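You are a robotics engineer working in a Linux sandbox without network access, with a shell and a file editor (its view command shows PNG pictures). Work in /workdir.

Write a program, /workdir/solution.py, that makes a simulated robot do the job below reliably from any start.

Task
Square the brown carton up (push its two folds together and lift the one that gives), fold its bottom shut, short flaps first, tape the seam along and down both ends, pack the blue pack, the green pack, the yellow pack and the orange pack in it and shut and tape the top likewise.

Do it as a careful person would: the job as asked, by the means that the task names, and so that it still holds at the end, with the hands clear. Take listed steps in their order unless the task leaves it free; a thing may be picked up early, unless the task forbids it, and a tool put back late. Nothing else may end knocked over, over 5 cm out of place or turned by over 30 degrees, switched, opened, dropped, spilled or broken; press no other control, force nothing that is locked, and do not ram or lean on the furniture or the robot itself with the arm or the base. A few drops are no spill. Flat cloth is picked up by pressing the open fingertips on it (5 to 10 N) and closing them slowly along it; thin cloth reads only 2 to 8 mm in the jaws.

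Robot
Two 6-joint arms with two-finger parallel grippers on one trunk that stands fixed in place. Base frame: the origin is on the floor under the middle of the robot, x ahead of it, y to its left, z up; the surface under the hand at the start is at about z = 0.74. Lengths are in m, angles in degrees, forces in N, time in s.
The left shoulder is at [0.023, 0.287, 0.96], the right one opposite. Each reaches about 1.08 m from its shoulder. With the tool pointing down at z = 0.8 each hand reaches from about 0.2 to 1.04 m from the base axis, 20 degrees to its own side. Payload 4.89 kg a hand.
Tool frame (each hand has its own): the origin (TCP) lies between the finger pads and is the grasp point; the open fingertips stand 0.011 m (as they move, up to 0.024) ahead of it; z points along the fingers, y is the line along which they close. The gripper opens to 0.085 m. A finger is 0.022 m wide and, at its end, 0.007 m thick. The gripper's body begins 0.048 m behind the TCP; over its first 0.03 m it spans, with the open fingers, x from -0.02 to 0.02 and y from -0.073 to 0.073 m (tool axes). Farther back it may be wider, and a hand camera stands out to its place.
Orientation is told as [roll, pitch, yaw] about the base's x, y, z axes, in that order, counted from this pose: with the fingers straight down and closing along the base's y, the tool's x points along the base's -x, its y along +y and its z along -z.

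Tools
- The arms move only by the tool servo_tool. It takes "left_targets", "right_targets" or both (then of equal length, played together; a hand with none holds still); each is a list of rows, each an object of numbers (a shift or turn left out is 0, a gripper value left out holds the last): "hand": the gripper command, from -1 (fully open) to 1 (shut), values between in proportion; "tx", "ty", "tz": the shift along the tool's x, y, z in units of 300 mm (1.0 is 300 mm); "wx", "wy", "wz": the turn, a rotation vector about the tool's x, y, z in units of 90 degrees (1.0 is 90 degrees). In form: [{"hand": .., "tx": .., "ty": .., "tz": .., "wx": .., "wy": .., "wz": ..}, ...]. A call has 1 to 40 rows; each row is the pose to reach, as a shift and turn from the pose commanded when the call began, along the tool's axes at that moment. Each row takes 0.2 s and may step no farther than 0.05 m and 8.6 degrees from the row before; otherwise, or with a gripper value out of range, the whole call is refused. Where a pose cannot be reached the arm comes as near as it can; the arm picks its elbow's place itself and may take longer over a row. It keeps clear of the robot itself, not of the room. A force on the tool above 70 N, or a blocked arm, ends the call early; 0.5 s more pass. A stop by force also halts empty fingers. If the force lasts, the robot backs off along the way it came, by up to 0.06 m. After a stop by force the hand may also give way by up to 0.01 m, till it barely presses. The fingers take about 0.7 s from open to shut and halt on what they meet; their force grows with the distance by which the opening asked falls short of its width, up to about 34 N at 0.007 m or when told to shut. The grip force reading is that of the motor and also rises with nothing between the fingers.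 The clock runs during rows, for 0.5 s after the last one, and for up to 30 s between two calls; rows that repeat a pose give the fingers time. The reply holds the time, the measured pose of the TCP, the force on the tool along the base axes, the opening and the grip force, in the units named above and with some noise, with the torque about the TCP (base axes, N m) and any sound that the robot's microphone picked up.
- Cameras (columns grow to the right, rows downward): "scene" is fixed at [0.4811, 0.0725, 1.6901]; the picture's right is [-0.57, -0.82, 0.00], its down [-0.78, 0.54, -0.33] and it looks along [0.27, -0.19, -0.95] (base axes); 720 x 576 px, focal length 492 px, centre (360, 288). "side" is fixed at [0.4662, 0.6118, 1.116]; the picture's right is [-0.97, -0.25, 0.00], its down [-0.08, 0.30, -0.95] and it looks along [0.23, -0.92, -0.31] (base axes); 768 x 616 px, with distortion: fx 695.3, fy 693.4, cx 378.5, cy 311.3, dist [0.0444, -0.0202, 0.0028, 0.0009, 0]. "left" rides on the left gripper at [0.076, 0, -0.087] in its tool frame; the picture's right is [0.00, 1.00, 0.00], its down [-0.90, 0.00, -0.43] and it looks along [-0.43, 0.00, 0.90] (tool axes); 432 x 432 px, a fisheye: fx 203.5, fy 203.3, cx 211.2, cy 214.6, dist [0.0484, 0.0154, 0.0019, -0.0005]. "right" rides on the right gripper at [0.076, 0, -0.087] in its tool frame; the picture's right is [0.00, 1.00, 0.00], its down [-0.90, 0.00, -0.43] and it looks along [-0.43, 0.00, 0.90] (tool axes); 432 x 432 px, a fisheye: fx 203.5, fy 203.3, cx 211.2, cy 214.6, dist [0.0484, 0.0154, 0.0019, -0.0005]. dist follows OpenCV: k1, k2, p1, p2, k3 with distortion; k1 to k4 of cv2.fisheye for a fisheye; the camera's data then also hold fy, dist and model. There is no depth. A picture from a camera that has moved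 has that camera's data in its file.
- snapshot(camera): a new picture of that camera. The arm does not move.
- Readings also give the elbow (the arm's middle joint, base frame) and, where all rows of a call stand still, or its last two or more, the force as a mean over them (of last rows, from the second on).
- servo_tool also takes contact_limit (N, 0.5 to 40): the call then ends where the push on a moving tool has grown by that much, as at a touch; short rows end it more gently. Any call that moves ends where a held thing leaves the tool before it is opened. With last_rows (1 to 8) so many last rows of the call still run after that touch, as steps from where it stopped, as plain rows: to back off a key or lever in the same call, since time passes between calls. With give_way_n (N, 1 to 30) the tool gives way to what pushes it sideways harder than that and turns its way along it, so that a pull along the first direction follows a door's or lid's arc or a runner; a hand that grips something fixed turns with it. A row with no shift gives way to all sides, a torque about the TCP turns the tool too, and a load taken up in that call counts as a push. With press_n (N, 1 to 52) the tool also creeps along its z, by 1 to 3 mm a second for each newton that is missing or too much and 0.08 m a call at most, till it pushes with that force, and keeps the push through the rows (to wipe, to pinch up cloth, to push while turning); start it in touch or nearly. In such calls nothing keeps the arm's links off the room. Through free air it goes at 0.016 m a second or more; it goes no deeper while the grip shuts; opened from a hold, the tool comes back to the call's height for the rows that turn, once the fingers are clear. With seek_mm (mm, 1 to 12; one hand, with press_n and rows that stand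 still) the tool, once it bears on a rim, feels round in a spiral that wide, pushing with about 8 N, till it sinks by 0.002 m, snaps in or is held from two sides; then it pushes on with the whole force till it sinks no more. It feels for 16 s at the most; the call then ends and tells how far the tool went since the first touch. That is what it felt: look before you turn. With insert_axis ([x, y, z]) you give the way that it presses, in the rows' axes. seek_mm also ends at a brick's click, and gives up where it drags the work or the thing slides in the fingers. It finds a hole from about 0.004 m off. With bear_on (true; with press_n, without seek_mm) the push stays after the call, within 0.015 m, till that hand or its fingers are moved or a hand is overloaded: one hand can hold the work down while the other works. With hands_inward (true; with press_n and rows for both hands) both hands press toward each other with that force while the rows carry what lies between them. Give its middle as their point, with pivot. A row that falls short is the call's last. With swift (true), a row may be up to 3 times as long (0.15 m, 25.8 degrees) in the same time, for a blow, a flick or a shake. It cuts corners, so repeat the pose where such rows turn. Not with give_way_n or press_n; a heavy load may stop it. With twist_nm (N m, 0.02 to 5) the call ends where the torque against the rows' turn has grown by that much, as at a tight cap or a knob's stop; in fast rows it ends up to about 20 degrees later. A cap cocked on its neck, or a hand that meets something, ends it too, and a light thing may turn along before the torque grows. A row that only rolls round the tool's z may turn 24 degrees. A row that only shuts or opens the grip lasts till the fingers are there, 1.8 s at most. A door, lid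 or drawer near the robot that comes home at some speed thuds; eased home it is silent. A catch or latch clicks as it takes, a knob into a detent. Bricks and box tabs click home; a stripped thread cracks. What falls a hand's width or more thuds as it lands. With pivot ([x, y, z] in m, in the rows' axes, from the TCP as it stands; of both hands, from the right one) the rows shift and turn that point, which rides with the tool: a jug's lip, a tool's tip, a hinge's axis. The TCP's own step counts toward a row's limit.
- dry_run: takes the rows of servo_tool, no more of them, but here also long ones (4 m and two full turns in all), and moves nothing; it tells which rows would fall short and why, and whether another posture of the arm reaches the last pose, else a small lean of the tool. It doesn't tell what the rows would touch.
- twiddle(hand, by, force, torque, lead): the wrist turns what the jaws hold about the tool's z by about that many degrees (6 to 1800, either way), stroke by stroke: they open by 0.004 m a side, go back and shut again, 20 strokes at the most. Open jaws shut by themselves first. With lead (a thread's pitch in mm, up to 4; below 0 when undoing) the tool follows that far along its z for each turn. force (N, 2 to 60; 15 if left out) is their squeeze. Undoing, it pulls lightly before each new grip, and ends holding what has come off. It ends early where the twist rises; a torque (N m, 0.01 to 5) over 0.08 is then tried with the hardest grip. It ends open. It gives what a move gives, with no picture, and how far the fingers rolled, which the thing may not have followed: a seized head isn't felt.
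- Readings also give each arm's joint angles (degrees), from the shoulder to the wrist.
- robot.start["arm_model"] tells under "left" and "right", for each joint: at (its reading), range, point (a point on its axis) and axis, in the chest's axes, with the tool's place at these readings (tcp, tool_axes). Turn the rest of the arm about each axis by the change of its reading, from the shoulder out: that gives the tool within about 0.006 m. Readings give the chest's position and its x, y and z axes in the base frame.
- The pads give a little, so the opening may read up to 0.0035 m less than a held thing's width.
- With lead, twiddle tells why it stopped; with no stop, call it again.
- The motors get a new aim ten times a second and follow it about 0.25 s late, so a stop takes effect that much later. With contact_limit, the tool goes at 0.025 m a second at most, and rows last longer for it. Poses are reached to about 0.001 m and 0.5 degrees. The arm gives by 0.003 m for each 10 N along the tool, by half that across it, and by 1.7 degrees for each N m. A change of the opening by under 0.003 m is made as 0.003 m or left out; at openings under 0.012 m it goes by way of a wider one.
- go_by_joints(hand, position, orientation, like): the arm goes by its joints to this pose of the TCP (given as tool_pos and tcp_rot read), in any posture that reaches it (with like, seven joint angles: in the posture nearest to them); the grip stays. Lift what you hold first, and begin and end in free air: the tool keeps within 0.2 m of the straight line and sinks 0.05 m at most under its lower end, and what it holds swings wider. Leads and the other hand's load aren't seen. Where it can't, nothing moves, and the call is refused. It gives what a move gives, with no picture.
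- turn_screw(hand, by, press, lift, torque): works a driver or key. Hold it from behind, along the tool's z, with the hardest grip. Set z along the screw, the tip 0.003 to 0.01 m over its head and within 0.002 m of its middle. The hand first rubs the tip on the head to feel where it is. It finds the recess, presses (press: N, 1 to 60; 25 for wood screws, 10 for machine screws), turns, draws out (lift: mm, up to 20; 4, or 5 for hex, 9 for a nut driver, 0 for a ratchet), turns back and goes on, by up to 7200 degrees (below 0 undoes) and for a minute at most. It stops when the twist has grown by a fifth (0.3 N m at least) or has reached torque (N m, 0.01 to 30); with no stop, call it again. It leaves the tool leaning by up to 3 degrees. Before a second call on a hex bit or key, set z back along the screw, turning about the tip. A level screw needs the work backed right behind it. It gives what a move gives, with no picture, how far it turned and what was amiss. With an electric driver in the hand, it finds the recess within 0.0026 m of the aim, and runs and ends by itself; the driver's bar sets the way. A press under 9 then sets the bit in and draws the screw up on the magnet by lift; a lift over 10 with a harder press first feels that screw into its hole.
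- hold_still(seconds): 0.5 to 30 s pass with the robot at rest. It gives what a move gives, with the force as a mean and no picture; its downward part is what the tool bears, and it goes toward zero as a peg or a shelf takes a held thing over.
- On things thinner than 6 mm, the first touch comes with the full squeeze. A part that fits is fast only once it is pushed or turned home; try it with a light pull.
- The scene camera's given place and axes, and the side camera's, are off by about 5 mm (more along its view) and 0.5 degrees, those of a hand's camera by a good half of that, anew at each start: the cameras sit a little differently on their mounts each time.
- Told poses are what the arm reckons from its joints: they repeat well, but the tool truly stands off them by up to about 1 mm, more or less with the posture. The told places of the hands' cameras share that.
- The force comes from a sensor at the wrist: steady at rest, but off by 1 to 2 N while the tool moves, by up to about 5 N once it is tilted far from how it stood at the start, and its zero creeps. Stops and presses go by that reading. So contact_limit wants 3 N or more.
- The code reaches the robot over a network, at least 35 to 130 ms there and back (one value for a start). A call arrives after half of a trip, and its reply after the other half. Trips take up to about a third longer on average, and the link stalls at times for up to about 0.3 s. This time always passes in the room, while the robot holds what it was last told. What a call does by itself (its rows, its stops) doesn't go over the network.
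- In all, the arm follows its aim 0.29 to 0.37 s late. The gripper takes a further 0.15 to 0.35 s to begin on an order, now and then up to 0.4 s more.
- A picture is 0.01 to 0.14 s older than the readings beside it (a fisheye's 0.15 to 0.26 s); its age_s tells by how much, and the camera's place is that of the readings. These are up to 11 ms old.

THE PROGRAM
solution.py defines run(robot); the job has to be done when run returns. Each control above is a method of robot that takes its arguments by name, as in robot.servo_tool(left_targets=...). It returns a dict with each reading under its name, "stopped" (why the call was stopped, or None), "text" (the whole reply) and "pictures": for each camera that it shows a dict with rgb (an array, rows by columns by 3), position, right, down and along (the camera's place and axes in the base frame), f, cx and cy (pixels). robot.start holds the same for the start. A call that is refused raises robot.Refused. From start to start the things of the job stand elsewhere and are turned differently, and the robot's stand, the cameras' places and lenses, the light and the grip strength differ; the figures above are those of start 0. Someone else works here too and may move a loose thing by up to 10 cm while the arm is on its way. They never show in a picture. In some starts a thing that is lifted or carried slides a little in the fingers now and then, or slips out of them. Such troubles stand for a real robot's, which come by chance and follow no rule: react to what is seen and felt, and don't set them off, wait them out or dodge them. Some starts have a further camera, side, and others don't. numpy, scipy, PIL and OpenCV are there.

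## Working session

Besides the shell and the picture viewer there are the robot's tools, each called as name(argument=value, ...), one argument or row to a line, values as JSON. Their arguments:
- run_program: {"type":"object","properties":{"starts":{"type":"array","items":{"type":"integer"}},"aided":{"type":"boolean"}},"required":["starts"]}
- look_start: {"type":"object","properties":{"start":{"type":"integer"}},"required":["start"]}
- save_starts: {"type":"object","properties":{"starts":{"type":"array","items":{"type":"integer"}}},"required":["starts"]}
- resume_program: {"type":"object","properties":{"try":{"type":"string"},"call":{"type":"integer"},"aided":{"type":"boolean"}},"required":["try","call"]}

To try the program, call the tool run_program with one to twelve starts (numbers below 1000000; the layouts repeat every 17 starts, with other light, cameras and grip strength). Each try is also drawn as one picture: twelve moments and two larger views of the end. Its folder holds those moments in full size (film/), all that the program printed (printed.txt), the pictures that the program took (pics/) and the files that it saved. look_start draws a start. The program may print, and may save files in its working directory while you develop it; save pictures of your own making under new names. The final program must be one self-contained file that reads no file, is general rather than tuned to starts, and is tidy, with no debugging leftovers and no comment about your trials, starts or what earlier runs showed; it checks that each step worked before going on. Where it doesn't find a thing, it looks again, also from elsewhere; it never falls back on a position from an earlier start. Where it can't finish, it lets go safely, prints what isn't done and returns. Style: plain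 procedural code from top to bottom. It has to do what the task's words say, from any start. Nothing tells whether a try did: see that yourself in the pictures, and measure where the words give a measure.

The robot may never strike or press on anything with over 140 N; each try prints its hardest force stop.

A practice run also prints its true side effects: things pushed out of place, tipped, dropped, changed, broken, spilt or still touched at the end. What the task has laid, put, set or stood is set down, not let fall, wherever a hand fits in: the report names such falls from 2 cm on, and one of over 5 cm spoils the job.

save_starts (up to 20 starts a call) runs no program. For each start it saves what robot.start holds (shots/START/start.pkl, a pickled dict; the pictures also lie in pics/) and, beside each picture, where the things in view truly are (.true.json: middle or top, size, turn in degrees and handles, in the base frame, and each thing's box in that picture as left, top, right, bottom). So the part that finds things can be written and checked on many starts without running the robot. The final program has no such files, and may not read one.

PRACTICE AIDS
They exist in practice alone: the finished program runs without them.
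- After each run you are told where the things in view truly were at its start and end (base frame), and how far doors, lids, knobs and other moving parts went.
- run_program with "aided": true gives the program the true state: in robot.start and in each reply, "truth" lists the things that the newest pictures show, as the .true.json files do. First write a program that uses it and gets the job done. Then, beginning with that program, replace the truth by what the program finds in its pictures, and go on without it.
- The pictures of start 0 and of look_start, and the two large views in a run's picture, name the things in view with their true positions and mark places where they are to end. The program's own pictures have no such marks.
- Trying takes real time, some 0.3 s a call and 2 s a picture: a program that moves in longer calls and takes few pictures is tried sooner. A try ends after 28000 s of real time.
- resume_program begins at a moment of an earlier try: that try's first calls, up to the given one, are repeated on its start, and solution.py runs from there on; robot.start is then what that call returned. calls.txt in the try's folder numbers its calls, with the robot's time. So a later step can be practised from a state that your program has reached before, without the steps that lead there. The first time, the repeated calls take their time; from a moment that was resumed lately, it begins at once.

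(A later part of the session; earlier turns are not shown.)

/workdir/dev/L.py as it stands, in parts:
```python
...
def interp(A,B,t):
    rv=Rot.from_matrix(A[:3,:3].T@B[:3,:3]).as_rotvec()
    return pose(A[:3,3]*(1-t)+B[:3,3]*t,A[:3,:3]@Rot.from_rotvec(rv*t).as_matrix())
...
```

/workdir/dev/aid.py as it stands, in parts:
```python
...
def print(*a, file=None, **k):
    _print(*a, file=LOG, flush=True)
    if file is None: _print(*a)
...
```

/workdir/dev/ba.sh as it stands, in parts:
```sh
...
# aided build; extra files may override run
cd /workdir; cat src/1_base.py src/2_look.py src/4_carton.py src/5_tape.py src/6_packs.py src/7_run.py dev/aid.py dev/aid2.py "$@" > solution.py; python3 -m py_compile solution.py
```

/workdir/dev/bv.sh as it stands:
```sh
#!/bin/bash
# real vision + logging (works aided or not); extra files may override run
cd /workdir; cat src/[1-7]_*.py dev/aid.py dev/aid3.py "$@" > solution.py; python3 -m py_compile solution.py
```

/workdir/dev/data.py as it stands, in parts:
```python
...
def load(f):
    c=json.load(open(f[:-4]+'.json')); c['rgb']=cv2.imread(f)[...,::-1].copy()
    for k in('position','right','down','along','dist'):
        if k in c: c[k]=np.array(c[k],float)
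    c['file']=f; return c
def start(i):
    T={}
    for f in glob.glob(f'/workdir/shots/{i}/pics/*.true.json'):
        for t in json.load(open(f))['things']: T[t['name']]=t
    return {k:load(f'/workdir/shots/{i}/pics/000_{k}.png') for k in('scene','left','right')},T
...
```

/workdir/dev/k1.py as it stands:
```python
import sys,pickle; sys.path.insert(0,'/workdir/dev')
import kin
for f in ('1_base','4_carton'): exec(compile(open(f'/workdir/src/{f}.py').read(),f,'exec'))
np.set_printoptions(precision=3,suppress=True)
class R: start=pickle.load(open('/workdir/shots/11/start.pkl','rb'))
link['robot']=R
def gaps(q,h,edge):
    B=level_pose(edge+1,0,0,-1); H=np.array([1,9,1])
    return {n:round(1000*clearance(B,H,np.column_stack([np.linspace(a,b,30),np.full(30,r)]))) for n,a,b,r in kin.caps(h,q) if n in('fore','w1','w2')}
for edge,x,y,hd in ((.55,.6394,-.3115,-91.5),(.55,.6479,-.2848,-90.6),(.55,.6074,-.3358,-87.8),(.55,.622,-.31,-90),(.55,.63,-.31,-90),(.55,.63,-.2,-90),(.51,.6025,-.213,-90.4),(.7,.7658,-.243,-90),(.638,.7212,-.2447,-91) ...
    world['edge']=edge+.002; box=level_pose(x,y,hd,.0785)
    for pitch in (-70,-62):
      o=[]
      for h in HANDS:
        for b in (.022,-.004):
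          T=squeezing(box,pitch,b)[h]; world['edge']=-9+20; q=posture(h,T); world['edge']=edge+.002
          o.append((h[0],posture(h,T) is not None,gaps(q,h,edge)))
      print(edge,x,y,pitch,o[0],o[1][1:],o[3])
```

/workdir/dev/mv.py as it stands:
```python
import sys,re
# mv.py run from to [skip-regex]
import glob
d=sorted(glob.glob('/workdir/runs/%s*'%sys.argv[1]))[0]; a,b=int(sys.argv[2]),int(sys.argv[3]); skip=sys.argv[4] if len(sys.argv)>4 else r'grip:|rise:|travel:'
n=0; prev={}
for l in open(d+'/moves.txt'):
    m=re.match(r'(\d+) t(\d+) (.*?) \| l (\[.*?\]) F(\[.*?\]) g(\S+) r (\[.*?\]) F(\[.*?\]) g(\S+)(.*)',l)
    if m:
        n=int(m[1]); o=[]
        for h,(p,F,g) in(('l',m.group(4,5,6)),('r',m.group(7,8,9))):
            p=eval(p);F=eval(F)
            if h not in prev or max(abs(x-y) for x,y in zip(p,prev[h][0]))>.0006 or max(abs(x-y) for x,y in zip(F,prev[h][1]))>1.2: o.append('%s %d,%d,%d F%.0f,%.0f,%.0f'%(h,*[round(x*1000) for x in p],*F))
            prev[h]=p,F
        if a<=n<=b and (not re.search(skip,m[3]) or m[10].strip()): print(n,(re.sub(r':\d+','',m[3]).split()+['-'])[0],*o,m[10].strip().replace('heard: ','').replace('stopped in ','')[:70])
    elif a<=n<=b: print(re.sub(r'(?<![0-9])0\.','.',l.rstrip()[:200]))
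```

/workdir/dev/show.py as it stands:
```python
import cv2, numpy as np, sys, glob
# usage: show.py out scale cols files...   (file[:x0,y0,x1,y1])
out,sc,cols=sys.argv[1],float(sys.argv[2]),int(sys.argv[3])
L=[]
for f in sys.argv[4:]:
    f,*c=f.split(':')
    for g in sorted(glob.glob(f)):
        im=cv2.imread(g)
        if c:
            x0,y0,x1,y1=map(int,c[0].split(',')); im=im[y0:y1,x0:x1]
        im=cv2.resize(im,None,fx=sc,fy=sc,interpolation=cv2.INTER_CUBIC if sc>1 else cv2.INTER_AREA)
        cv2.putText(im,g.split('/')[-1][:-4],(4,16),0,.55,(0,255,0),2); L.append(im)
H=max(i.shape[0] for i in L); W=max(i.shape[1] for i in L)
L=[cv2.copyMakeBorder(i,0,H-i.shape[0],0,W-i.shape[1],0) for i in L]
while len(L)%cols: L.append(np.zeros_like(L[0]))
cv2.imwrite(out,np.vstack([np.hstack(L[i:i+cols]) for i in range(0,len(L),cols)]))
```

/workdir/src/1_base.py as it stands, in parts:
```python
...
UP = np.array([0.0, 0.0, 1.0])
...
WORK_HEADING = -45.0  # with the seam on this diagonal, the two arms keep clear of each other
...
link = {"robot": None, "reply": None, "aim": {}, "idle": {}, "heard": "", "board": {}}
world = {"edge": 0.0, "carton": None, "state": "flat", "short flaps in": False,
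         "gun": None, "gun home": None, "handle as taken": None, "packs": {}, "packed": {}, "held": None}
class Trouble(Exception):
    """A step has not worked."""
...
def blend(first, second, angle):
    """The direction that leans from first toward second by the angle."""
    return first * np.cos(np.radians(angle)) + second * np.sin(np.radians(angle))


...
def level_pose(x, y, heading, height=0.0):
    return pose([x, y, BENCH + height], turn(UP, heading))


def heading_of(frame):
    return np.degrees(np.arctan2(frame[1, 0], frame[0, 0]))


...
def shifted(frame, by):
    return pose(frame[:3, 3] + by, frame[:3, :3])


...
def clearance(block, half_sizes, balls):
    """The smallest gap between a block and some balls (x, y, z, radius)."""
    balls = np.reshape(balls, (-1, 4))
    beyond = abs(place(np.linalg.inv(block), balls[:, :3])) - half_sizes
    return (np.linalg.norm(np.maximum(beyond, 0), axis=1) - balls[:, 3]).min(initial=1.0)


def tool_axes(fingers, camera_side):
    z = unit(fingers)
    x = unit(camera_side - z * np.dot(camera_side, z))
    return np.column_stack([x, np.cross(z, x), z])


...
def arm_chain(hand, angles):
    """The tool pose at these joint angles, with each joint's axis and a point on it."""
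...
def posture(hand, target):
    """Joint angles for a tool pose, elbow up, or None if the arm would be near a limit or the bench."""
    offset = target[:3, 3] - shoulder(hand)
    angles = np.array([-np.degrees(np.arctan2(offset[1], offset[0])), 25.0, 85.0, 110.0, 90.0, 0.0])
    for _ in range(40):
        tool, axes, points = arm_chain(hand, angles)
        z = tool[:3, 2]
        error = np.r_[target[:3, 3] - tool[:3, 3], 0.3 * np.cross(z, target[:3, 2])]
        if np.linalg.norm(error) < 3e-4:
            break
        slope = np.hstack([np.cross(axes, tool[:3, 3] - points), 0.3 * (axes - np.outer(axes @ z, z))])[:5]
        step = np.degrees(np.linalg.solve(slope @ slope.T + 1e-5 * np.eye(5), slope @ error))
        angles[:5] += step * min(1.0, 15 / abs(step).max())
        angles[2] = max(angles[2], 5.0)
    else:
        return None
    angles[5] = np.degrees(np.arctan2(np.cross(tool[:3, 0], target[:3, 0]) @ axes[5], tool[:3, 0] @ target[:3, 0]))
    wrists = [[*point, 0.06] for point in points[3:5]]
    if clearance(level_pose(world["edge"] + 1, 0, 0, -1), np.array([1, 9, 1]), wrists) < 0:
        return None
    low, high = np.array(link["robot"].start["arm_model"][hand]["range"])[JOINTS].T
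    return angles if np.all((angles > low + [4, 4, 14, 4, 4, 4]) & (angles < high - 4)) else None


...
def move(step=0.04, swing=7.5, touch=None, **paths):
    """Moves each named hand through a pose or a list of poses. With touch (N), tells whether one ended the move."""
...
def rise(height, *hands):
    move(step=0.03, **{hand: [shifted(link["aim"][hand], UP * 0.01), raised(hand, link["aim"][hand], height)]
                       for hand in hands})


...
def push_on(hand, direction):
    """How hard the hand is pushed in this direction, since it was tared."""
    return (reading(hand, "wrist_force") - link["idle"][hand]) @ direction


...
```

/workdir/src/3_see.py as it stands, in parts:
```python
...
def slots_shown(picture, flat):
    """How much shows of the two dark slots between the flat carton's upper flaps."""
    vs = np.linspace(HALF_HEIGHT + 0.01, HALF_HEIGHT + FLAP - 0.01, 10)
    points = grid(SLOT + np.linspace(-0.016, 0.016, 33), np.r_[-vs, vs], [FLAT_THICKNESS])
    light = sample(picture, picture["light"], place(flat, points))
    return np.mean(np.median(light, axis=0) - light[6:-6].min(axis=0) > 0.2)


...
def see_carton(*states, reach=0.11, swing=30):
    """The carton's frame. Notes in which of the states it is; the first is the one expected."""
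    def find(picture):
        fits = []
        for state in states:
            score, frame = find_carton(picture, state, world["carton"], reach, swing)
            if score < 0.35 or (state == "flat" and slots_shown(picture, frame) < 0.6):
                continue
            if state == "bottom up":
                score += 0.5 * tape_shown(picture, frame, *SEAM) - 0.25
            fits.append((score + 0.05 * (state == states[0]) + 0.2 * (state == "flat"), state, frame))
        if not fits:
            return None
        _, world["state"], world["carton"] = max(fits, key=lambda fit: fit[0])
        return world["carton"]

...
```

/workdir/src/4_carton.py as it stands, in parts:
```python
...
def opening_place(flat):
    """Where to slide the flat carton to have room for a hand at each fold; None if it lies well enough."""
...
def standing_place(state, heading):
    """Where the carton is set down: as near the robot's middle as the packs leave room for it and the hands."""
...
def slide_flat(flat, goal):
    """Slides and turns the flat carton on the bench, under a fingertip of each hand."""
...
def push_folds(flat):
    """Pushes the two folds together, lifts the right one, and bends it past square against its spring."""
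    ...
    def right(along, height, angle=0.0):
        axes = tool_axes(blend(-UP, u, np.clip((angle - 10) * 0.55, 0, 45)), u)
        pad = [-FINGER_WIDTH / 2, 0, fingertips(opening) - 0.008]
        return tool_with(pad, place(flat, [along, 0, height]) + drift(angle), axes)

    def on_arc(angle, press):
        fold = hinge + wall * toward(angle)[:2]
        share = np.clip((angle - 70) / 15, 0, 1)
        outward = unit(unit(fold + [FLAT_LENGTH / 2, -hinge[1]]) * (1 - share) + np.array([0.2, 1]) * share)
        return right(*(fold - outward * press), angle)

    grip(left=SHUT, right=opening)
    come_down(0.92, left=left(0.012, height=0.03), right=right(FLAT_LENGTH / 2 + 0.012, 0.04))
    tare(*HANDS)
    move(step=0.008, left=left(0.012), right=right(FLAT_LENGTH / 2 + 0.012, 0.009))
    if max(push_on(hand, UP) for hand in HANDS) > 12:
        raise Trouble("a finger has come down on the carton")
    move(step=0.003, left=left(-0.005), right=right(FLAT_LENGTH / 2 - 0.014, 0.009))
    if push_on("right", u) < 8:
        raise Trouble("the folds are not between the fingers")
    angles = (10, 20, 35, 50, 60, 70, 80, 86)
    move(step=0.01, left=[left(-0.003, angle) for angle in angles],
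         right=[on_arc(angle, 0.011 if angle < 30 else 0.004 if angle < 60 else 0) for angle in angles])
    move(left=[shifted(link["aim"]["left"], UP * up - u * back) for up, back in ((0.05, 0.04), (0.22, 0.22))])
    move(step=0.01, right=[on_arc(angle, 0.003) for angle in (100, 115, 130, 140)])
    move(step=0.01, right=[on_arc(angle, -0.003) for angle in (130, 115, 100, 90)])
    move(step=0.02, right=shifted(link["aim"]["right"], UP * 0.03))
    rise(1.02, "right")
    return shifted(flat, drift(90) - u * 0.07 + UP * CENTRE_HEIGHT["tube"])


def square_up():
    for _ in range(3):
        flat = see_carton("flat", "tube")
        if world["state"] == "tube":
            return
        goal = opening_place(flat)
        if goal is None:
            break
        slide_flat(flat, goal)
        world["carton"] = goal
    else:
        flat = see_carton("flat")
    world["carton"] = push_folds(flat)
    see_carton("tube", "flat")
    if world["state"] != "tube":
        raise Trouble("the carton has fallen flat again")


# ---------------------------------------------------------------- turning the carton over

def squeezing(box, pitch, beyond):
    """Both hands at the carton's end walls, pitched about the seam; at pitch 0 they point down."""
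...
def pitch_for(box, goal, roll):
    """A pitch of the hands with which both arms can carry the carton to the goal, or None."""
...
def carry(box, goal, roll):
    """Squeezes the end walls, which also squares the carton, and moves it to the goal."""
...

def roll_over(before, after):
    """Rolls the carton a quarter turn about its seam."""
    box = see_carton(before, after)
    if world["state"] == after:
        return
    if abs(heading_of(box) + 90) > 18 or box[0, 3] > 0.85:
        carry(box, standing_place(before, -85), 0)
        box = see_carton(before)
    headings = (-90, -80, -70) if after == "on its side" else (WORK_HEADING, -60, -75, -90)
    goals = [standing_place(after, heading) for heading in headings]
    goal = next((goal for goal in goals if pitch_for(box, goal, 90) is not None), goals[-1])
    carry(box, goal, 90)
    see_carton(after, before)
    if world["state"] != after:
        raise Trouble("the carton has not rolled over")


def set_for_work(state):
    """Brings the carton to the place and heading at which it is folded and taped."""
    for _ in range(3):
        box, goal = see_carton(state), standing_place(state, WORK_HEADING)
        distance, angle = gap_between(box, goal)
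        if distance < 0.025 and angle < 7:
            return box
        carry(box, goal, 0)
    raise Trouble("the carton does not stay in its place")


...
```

```bash
cd /workdir && cat >> dev/k1.py <<'EOF'
print()
world['edge']=11
T=squeezing(level_pose(.6394,-.3115,-91.5,.0785),-70,.008)['left']; q=posture('left',T); print(T[:3,3],q); print(arm_chain('left',q)[2]); print(arm_chain('left',q)[1])
EOF
python3 dev/k1.py | tail -14; ls runs/042_start11/film; grep -n "blocked" -B1 runs/042_start11/moves.txt | grep -v Trying | cut -c1-200 | sed 's/F\[[^]]*\]//g'
```

```text
[ 0.633 -0.176  0.822] [ 38.267  63.718  89.383 225.804  94.969 -78.139]
[[ 0.06   0.42   0.96 ]
 [-0.025  0.312  0.96 ]
 [ 0.355  0.178  1.148]
 [ 0.494  0.069  0.799]
 [ 0.416 -0.031  0.799]
 [ 0.519 -0.102  0.864]]
[[ 0.     0.    -1.   ]
 [ 0.619  0.785  0.   ]
 [ 0.619  0.785  0.   ]
 [-0.619 -0.785 -0.   ]
 [ 0.233 -0.184  0.955]
 [-0.8    0.521  0.296]]
00_0s.png
01_18s.png
02_34s.png
03_51s.png
04_67s.png
05_88s.png
06_102s.png
07_130s.png
08_150s.png
09_185s.png
10_217s.png
11_263s.png
66-53 t115 carry:923 roll_over:948 attempt:1373 | l [0.6314, -0.1629, 0.8235]  g0.0597 r [0.6244, -0.4616, 0.822]  g0.0597 
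67:54 t118 carry:926 roll_over:948 attempt:1373 | l [0.6177, -0.174, 0.8224]  g0.0597 r [0.6248, -0.4507, 0.8214]  g0.0597 stopped in row 5 (left hand): the arm was 
--
79-64 t150 carry:923 roll_over:948 attempt:1373 | l [0.637, -0.1358, 0.8223]  g0.0597 r [0.6368, -0.4334, 0.8205]  g0.0597 
80:65 t151 carry:926 roll_over:948 attempt:1373 | l [0.6364, -0.1396, 0.8201]  g0.0597 r [0.637, -0.4299, 0.8205]  g0.0597 stopped in row 3 (left hand): the arm was
--
91-74 t175 travel:304 carry:922 roll_over:948 | l [0.6444, -0.0973, 1.0079]  g0.0597 r [0.638, -0.4431, 1.0082]  g0.0597 
92:75 t185 carry:923 roll_over:948 attempt:1373 | l [0.6299, -0.1223, 0.8271]  g0.0597 r [0.6385, -0.4196, 0.8201]  g0.0597 stopped in row 38 (left hand): the arm wa
--
103-84 t208 travel:304 carry:922 roll_over:948 | l [0.6449, -0.095, 1.0067]  g0.0597 r [0.6389, -0.4416, 1.0088]  g0.0597 
104:85 t217 carry:923 roll_over:948 attempt:1373 | l [0.6322, -0.1181, 0.83]  g0.0597 r [0.6403, -0.4185, 0.8243]  g0.0597 stopped in row 38 (left hand): the arm wa
--
115-94 t240 travel:304 carry:922 roll_over:948 | l [0.6451, -0.094, 1.0082]  g0.0597 r [0.6384, -0.4393, 1.0093]  g0.0597 
116:95 t250 carry:923 roll_over:948 attempt:1373 | l [0.632, -0.1172, 0.8318]  g0.0597 r [0.6392, -0.4165, 0.8247]  g0.0597 stopped in row 38 (left hand): the arm w
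```

```bash
cd /workdir && f=$(ls runs/042_start11/film/* | sed -n 9p); echo $f; python3 dev/show.py dev/v.png 2 1 "$f:0,250,450,576"
```

```text
runs/042_start11/film/08_150s.png
```

View /workdir/dev/v.png

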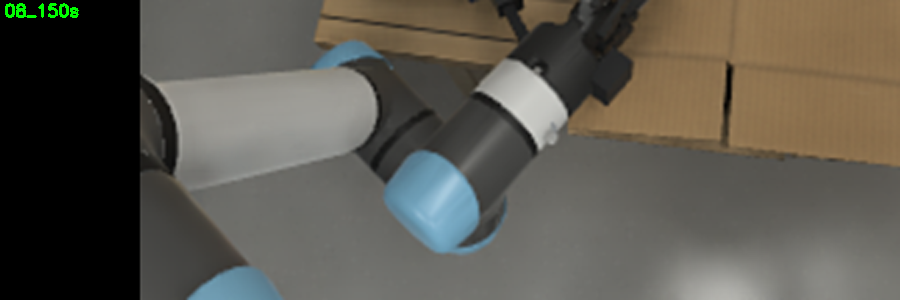

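```bash
cd /workdir && cat > dev/k1.py <<'EOF'
import sys,pickle,glob,re; sys.path.insert(0,'/workdir/dev')
for f in ('1_base','4_carton'): exec(compile(open(f'/workdir/src/{f}.py').read(),f,'exec'))
np.set_printoptions(precision=3,suppress=True)
def capgap(h,T):
    e=world['edge']; world['edge']=11; q=posture(h,T); world['edge']=e
    if q is None: return -99
    p=arm_chain(h,q)[2]; return round(1000*clearance(level_pose(e+1,0,0,-1),np.array([1,9,1]),[[*(p[3]+(p[3]-p[4])*k),0] for k in (.4,.2,0)]))
for d in sorted(glob.glob('/workdir/runs/042_*')+glob.glob('/workdir/runs/028_*')):
    s=int(d.split('start')[1])
    class R: start=pickle.load(open('/workdir/shots/%d/start.pkl'%s,'rb'))
    link['robot']=R; marks,_=pickle.load(open(d+'/marks.pkl','rb')); o=[]
    for t,after in (('stand it bottom up','standing'),('stand it upright','upright')):
        if t not in marks: continue
        world.update(marks[t][1]); box=world['carton']
        goals=[standing_place(after,h) for h in (WORK_HEADING,-60,-75,-90)]
        goal=next((g for g in goals if pitch_for(box,g,90) is not None),goals[-1]); p=pitch_for(box,goal,90)
        o.append('%s box-edge %.3f y %.2f h%.0f goal %.2f %.2f h%.0f pitch %s gap %s'%(after[:2],box[0,3]-world['edge'],box[1,3],heading_of(box),*goal[:2,3],heading_of(goal),p,[capgap('left',squeezing(box,pp,-.004)['left']) for pp in (p,-70,-62)]))
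    print(s,' | '.join(o))
EOF
python3 dev/k1.py
```

```text
1 st box-edge 0.067 y -0.24 h-91 goal 0.77 -0.15 h-60 pitch -78 gap [77, 96, 117]
2 st box-edge 0.074 y -0.20 h-99 goal 0.71 -0.10 h-60 pitch -70 gap [72, 72, 100] | up box-edge 0.067 y -0.15 h-90 goal 0.71 -0.14 h-45 pitch -78 gap [88, 106, 126]
7 st box-edge 0.063 y -0.24 h-90 goal 0.82 -0.17 h-75 pitch -78 gap [87, 104, 124] | up box-edge 0.065 y -0.21 h-90 goal 0.82 -0.20 h-75 pitch -78 gap [93, 109, 129]
9 st box-edge 0.099 y -0.21 h-90 goal 0.71 -0.14 h-45 pitch -78 gap [40, 67, 96] | up box-edge 0.095 y -0.21 h-90 goal 0.71 -0.18 h-45 pitch -78 gap [44, 70, 98]
1 st box-edge 0.068 y -0.24 h-91 goal 0.77 -0.15 h-60 pitch -78 gap [74, 93, 115] | up box-edge 0.068 y -0.19 h-89 goal 0.77 -0.19 h-60 pitch -78 gap [91, 108, 127]
11 st box-edge 0.085 y -0.31 h-90 goal 0.71 -0.20 h-45 pitch -78 gap [40, 67, 96]
12 st box-edge 0.059 y -0.34 h-88 goal 0.71 -0.23 h-45 pitch -78 gap [58, 79, 104] | up box-edge 0.063 y -0.29 h-90 goal 0.71 -0.27 h-45 pitch -78 gap [56, 78, 103]
4 st box-edge 0.061 y -0.20 h-90 goal 0.77 -0.10 h-60 pitch -78 gap [94, 110, 130] | up box-edge 0.065 y -0.15 h-90 goal 0.77 -0.11 h-60 pitch -78 gap [106, 121, 140]
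5 st box-edge 0.068 y -0.20 h-90 goal 0.72 -0.10 h-45 pitch -85 gap [72, 100, 121] | up box-edge 0.065 y -0.19 h-90 goal 0.72 -0.12 h-45 pitch -78 gap [86, 103, 124]
8 st box-edge 0.063 y -0.16 h-89 goal 0.71 -0.10 h-60 pitch -70 gap [108, 108, 128] | up box-edge 0.068 y -0.14 h-89 goal 0.71 -0.10 h-45 pitch -78 gap [93, 110, 130]
```

```bash
cd /workdir && python3 - <<'EOF'
s=open('src/1_base.py').read()
s=s.replace('''    wrists = [[*point, 0.06] for point in points[3:5]]
''','''    wrists = [[*point, 0.052] for point in (1.4 * points[3] - 0.4 * points[4], points[3], points[4])]
''')
s=s.replace('''"state": "flat", "short flaps in": False,''','''"state": "flat", "folds lifted": False, "short flaps in": False,''')
open('src/1_base.py','w').write(s)
s=open('src/3_see.py').read()
s=s.replace('''if score < 0.35 or (state == "flat" and slots_shown(picture, frame) < 0.6):''','''if score < 0.35 or (state == "flat" and not world["folds lifted"] and slots_shown(picture, frame) < 0.6):''')
s=s.replace('''fits.append((score + 0.05 * (state == states[0]) + 0.2 * (state == "flat"), state, frame))''','''fits.append((score + 0.05 * (state == states[0]), state, frame))''')
open('src/3_see.py','w').write(s)
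s=open('src/4_carton.py').read()
s=s.replace('''        axes = tool_axes(blend(-UP, u, np.clip((angle - 10) * 0.55, 0, 45)), u)''','''        axes = tool_axes(blend(-UP, u, np.interp(angle, [10, 86, 96, 120, 140], [0, 42, 55, 55, 45])), u)''')
s=s.replace('''    if push_on("right", u) < 8:
        raise Trouble("the folds are not between the fingers")
    angles''','''    world["folds lifted"] = True
    angles''')
s=s.replace('''    move(step=0.01, right=[on_arc(angle, 0.003) for angle in (100, 115, 130, 140)])
    move(step=0.01, right=[on_arc(angle, -0.003) for angle in (130, 115, 100, 90)])
    move(step=0.02, right=shifted(link["aim"]["right"], UP * 0.03))
    rise(1.02, "right")
''','''    # Bearing down on the fold keeps the carton from sliding, till it comes to its stop.
    move(step=0.008, right=[on_arc(*point) for point in ((90, 0.003), (96, 0.006), (104, 0.008), (115, 0.008),
                                                         (130, 0.005), (140, 0.003))])
    bent = push_on("right", UP) > 12
    move(step=0.01, right=[on_arc(angle, -0.003) for angle in (130, 115, 100, 90)])
    move(step=0.02, right=shifted(link["aim"]["right"], UP * 0.03))
    rise(1.02, "right")
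    if not bent:
        raise Trouble("the carton has not bent past square")
''')
a=s.index('def square_up():'); b=s.index('# ---------------------------------------------------------------- turning')
s=s[:a]+'''def square_up():
    flat = see_carton("flat", reach=0.18)
    for _ in range(3):
        goal = opening_place(flat)
        if goal is None:
            break
        slide_flat(flat, goal)
        world["carton"] = goal
        flat = see_carton("flat")
    world.update(carton=push_folds(flat), state="tube")


'''+s[b:]
a=s.index('def roll_over('); b=s.index('def set_for_work(')
s=s[:a]+'''def roll_over(before, after):
    """Rolls the carton a quarter turn about its seam."""
    box = see_carton(before, after)
    headings = (-90, -80, -70) if after == "on its side" else (WORK_HEADING, -60, -75, -90)
    for _ in range(3):
        if world["state"] == after:
            return
        goals = [standing_place(after, heading) for heading in headings if abs(heading_of(box) + 90) < 18]
        goal = next((goal for goal in goals if pitch_for(box, goal, 90) is not None), None)
        if goal is None:
            carry(box, standing_place(before, -85), 0)
            box = see_carton(before)
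        else:
            carry(box, goal, 90)
            box = see_carton(after, before)
    if world["state"] != after:
        raise Trouble("the carton has not rolled over")


'''+s[b:]
open('src/4_carton.py','w').write(s)
EOF
python3 dev/k1.py; python3 dev/mv.py 042_start1 290 420 'grip:|rise:|travel:|come_down' | grep -v ">> .* \(blue\|green\|carton\)" | sed -n '/pack the yellow/,/shut and tape its top/p' | cut -c1-170 | head -70
```

```text
1 st box-edge 0.067 y -0.24 h-91 goal 0.77 -0.15 h-60 pitch -78 gap [77, 96, 117]
2 st box-edge 0.074 y -0.20 h-99 goal 0.71 -0.10 h-60 pitch -70 gap [72, 72, 100] | up box-edge 0.067 y -0.15 h-90 goal 0.71 -0.14 h-45 pitch -78 gap [88, 106, 126]
7 st box-edge 0.063 y -0.24 h-90 goal 0.82 -0.17 h-75 pitch -78 gap [87, 104, 124] | up box-edge 0.065 y -0.21 h-90 goal 0.82 -0.20 h-75 pitch -78 gap [93, 109, 129]
9 st box-edge 0.099 y -0.21 h-90 goal 0.71 -0.17 h-60 pitch -70 gap [67, 67, 96] | up box-edge 0.095 y -0.21 h-90 goal 0.71 -0.20 h-60 pitch -70 gap [70, 70, 98]
1 st box-edge 0.068 y -0.24 h-91 goal 0.77 -0.15 h-60 pitch -78 gap [74, 93, 115] | up box-edge 0.068 y -0.19 h-89 goal 0.77 -0.19 h-60 pitch -78 gap [91, 108, 127]
11 st box-edge 0.085 y -0.31 h-90 goal 0.71 -0.23 h-60 pitch -70 gap [67, 67, 96]
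12 st box-edge 0.059 y -0.34 h-88 goal 0.71 -0.23 h-45 pitch -78 gap [58, 79, 104] | up box-edge 0.063 y -0.29 h-90 goal 0.71 -0.27 h-45 pitch -78 gap [56, 78, 103]
4 st box-edge 0.061 y -0.20 h-90 goal 0.77 -0.10 h-60 pitch -78 gap [94, 110, 130] | up box-edge 0.065 y -0.15 h-90 goal 0.77 -0.11 h-60 pitch -78 gap [106, 121, 140]
5 st box-edge 0.068 y -0.20 h-90 goal 0.72 -0.10 h-45 pitch -85 gap [72, 100, 121] | up box-edge 0.065 y -0.19 h-90 goal 0.72 -0.12 h-45 pitch -78 gap [86, 103, 124]
8 st box-edge 0.063 y -0.16 h-89 goal 0.71 -0.10 h-60 pitch -70 gap [108, 108, 128] | up box-edge 0.068 y -0.14 h-89 goal 0.71 -0.10 h-45 pitch -78 gap [93, 110, 130]
Trying to pack the yellow pack: the yellow pack is not between the fingers.
291 withdraw l 886,150,802 F0,1,-1 
292 withdraw l 886,150,1050 F0,1,-1 
   >> 295 yellow .90 [.8446 .1856 .753 ]  -.4 -2.4 h.7 ([.845, .188, .753], 0)
   >> 295 orange .94 [.7618 .1585 .754 ]  .8 -1.5 h-.0 ([.761, .16, .754], 0)
   >> 297 yellow .88 [.8432 .1871 .753 ]  -1.8 -.9 h.7 ([.845, .188, .753], 0)
   >> 297 orange .94 [.7604 .1601 .754 ]  -.6 .1 h.5 ([.761, .16, .754], 0)
   >> 302 yellow .91 [.8476 .1842 .753 ]  2.6 -3.8 h.7 ([.845, .188, .753], 0)
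   >> 302 orange .00   False ([.761, .16, .754], 0)
303 take_pack l 848,186,808 F-0,1,-0 
304 take_pack l 848,186,768 F-1,0,-1 
306 take_pack l 848,186,848 F-0,1,-2 
310 set_down l 714,31,797 F-1,0,-1 
311 set_down l 714,31,773 F0,0,0 row 8 (left hand): the force on the tool changed by as much as was ask
313 set_down l 714,31,858 F0,0,-1 
   >> 317 yellow .89 [.7092 .0293 .753 ]  -1.8 -.7 h-.9 ([.711, .03, .753], 0)
   >> 317 orange .94 [.7577 .156  .754 ]  -3.3 -4.0 h.5 ([.761, .16, .754], 0)
   >> 322 yellow .92 [.7082 .0293 .753 ]  -2.8 -.7 h-.2 ([.711, .03, .753], 0)
   >> 322 orange .92 [.7551 .1533 .754 ]  -5.9 -6.7 h.5 ([.761, .16, .754], 0)
323 take_pack r 708,29,808 F0,-1,1 
324 take_pack r 708,29,768 F0,-0,1 
326 take_pack r 708,29,848 F0,-1,-0 
329 set_down r 801,-225,833 F0,-1,-0 
330 set_down r 801,-225,808 F0,-1,1 row 9 (right hand): the force on the tool changed by as much as was as
332 set_down r 802,-226,995 F0,-1,-0 
   >> 336 yellow .91 [ .8023 -.228   .79  ]  -.7 -1.0 h.2 ([.803, -.227, .792], 2)
   >> 336 orange .92 [.7602 .1511 .754 ]  -.8 -8.9 h2.6 ([.761, .16, .754], 0)
== 337 pack the orange pack
   >> 339 orange .91 [.7591 .157  .754 ]  -1.9 -3.0 h.5 ([.761, .16, .754], 0)
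   >> 344 orange .92 [.7591 .1556 .754 ]  -1.9 -4.4 h-.0 ([.761, .16, .754], 0)
345 take_pack r 762,154,809 F0,-0,1 
346 take_pack r 763,154,770 F-0,0,1 
348 take_pack r 762,155,850 F0,1,-0 
349 rise r 761,154,980 F-0,0,1 row 6 (right hand): the held thing left the tool; the commanded pose i
Trying to pack the orange pack: the orange pack has slipped out of the fingers.
352 withdraw r 739,-162,1024 F-0,-0,-0 
353 withdraw r 739,-161,1050 F-1,0,0 
   >> 356 orange .92 [.7615 .156  .754 ]  -2.5 -.0 h-.1 ([.764, .156, .754], 0)
   >> 361 orange .92 [.7632 .1529 .754 ]  -.8 -3.1 h-.1 ([.764, .156, .754], 0)
362 take_pack r 762,154,807 F-0,0,1 
363 take_pack r 762,154,768 F0,0,1 
365 take_pack r 761,154,848 F-1,1,-0 
366 rise r 761,154,971 F-0,0,1 row 6 (right hand): the held thing left the tool; the commanded pose i
Trying to pack the orange pack: the orange pack has slipped out of the fingers.
369 withdraw r 736,-162,1024 F-1,-0,0 
370 withdraw r 736,-161,1050 F-1,1,1 
   >> 373 orange .90 [.7612 .1537 .754 ]  -1.8 -1.3 h.4 ([.763, .155, .754], 0)
   >> 378 orange .92 [.7617 .1515 .754 ]  -1.3 -3.5 h-.1 ([.763, .155, .754], 0)
379 take_pack r 759,153,808 F-0,0,0 
380 take_pack r 759,153,768 F0,0,2 
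382 take_pack r 759,153,848 F0,-0,0 
385 set_down r 734,-157,838 F-1,0,0 
386 set_down r 734,-157,815 F-1,0,2 row 8 (right hand): the force on the tool changed by as much as was as
388 set_down r 733,-158,999 F-1,-0,0 
   >> 392 orange .93 [ .7307 -.1567  .795 ]  .7 -2.7 h-.3 ([.73, -.154, .797], 2)
== 393 shut and tape its top
```

```bash
cd /workdir && grep -E "^(346|347|348|349|350|351|364|365|366|367|381|382|383) " runs/042_start1/moves.txt | sed 's/| l .* r \[/ r [/' | cut -c1-260; grep -h -B3 -A1 "left the tool" runs/028_start2/moves.txt | grep -v "lay_strip\|roll\|>>\|bear" | cut -c1-330 | head; grep -c thud runs/042*/moves.txt runs/028*/moves.txt
```

```text
346 t830 take_pack:1302 pack_one:1334 attempt:1373  r [0.7628, 0.1542, 0.7702] F[-0.1, 0.0, 1.2] g0.0604 
347 t832 grip:281 take_pack:1304 pack_one:1334  r [0.7621, 0.1551, 0.7704] F[0.0, -0.2, 3.7] g0.0396 
348 t834 take_pack:1308 pack_one:1334 attempt:1373  r [0.7617, 0.1549, 0.8499] F[0.0, 0.6, -0.1] g0.0396 
349 t836 rise:316 take_pack:1309 pack_one:1334  r [0.7608, 0.1545, 0.9803] F[-0.2, 0.2, 0.6] g0.0281 stopped in row 6 (right hand): the held thing left the tool; the commanded pose is now the heard: thud
350 t837 rise:316 take_pack:1309 pack_one:1334  r [0.7589, 0.1556, 0.9895] F[0.5, -0.3, 0.3] g0.0000 
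351 t841 travel:304 set_down:1316 pack_one:1337  r [0.7352, -0.158, 0.9903] F[-0.9, 0.7, 0.4] g0.0000 
364 t877 grip:281 take_pack:1304 pack_one:1334  r [0.7615, 0.1539, 0.7681] F[-0.4, 0.4, 0.8] g0.0396 
365 t879 take_pack:1308 pack_one:1334 attempt:1373  r [0.7614, 0.1535, 0.8475] F[-0.6, 0.6, -0.2] g0.0396 
366 t880 rise:316 take_pack:1309 pack_one:1334  r [0.7613, 0.1535, 0.9709] F[-0.3, 0.3, 1.0] g0.0000 stopped in row 6 (right hand): the held thing left the tool; the commanded pose is now the heard: thud
367 t882 rise:316 take_pack:1309 pack_one:1334  r [0.7629, 0.1531, 0.99] F[0.2, 0.0, 0.8] g0.0000 
381 t920 grip:281 take_pack:1304 pack_one:1334  r [0.7592, 0.1527, 0.7678] F[-0.5, 0.5, 0.9] g0.0396 
382 t922 take_pack:1308 pack_one:1334 attempt:1373  r [0.7593, 0.1527, 0.8481] F[0.1, -0.2, 0.1] g0.0396 
383 t924 rise:316 take_pack:1309 pack_one:1334  r [0.7596, 0.1529, 0.9896] F[-0.2, 0.2, -0.2] g0.0396 
--
238 t537 take_pack:1281 pack_one:1314 attempt:1353 | l [0.8831, 0.112, 0.8072] F[-0.1, -0.2, 0.4] g0.0655 r [0.4001, -0.4994, 1.1006] F[0.4, 0.2, 0.4] g0.0585 
239 t539 take_pack:1282 pack_one:1314 attempt:1353 | l [0.8826, 0.1119, 0.7669] F[-0.1, 0.0, 0.4] g0.0655 r [0.4, -0.4994, 1.1006] F[0.2, 0.2, 0.0] g0.0585 
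240 t542 grip:282 take_pack:1284 pack_one:1314 | l [0.8827, 0.112, 0.7674] F[0.1, -0.3, 3.1] g0.0447 r [0.4, -0.4994, 1.1006] F[0.1, 0.2, 0.2] g0.0585 
241 t544 take_pack:1288 pack_one:1314 attempt:1353 | l [0.8829, 0.1117, 0.8471] F[0.3, -0.4, -0.1] g0.0345 r [0.4, -0.4994, 1.1006] F[0.2, 0.1, 0.4] g0.0585 stopped in row 6 (left hand): the held thing left the tool; the commanded pose is now the 
242 t545 take_pack:1288 pack_one:1314 attempt:1353 | l [0.8839, 0.113, 0.8485] F[-0.1, -0.2, -0.5] g0.0000 r [0.4001, -0.4994, 1.1006] F[0.1, 0.3, 0.1] g0.0585 
--
runs/042_start1/moves.txt:3
runs/042_start11/moves.txt:0
runs/042_start12/moves.txt:0
runs/042_start4/moves.txt:0
runs/042_start5/moves.txt:0
runs/042_start8/moves.txt:0
runs/028_start1/moves.txt:0
runs/028_start2/moves.txt:0
runs/028_start7/moves.txt:0
runs/028_start9/moves.txt:0
```

```bash
cd /workdir && grep -B4 -A6 "thud" runs/042_start1/moves.txt | head -11 | sed 's/| l .* r \[/ r [/' | cut -c1-250; dev/bv.sh
```

```text
105 t242 take_gun:1065 shut_and_tape:1172 attempt:1373  r [0.7994, -0.5524, 0.771] F[1.6, -1.2, 1.5] g0.0653 
106 t244 grip:281 take_gun:1066 shut_and_tape:1172  r [0.7998, -0.5524, 0.7709] F[1.2, -1.4, 1.0] g0.0221 
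   >> 107 handle [ 4.3 -0.2 -1.8  1. ] (array([1.1, 2. , 0.9]), 0) roller [ 462. -112.  -95.]
108 t246 take_gun:1072 shut_and_tape:1172 attempt:1373  r [0.8, -0.5525, 0.8005] F[1.8, -0.8, -3.5] g0.0221 
109 t248 rise:316 take_gun:1073 shut_and_tape:1172  r [0.7996, -0.5526, 0.9377] F[1.9, -0.9, 0.7] g0.0000 stopped in row 6 (right hand): the held thing left the tool; the commanded pose is now the heard: thud
110 t249 rise:316 take_gun:1073 shut_and_tape:1172  r [0.8004, -0.5538, 0.9702] F[2.1, -1.4, 1.1] g0.0000 
111 t251 grip:281 take_gun:1078 shut_and_tape:1172  r [0.8007, -0.553, 0.9697] F[1.9, -1.1, 0.9] g0.0653 
112 t252 rise:316 take_gun:1079 shut_and_tape:1172  r [0.8005, -0.5533, 1.0002] F[2.0, -1.3, 1.6] g0.0648 
113 t256 travel:304 look_at:424 search:433  r [0.91, -0.5408, 0.9814] F[-0.2, -0.8, 0.4] g0.0648 
   >> 114 gun (array([ 0.8563, -0.5803]), 20) 
115 t259 travel:304 come_down:311 take_gun:1064  r [0.7998, -0.6175, 1.0005] F[1.7, -0.7, 1.3] g0.0653 
```

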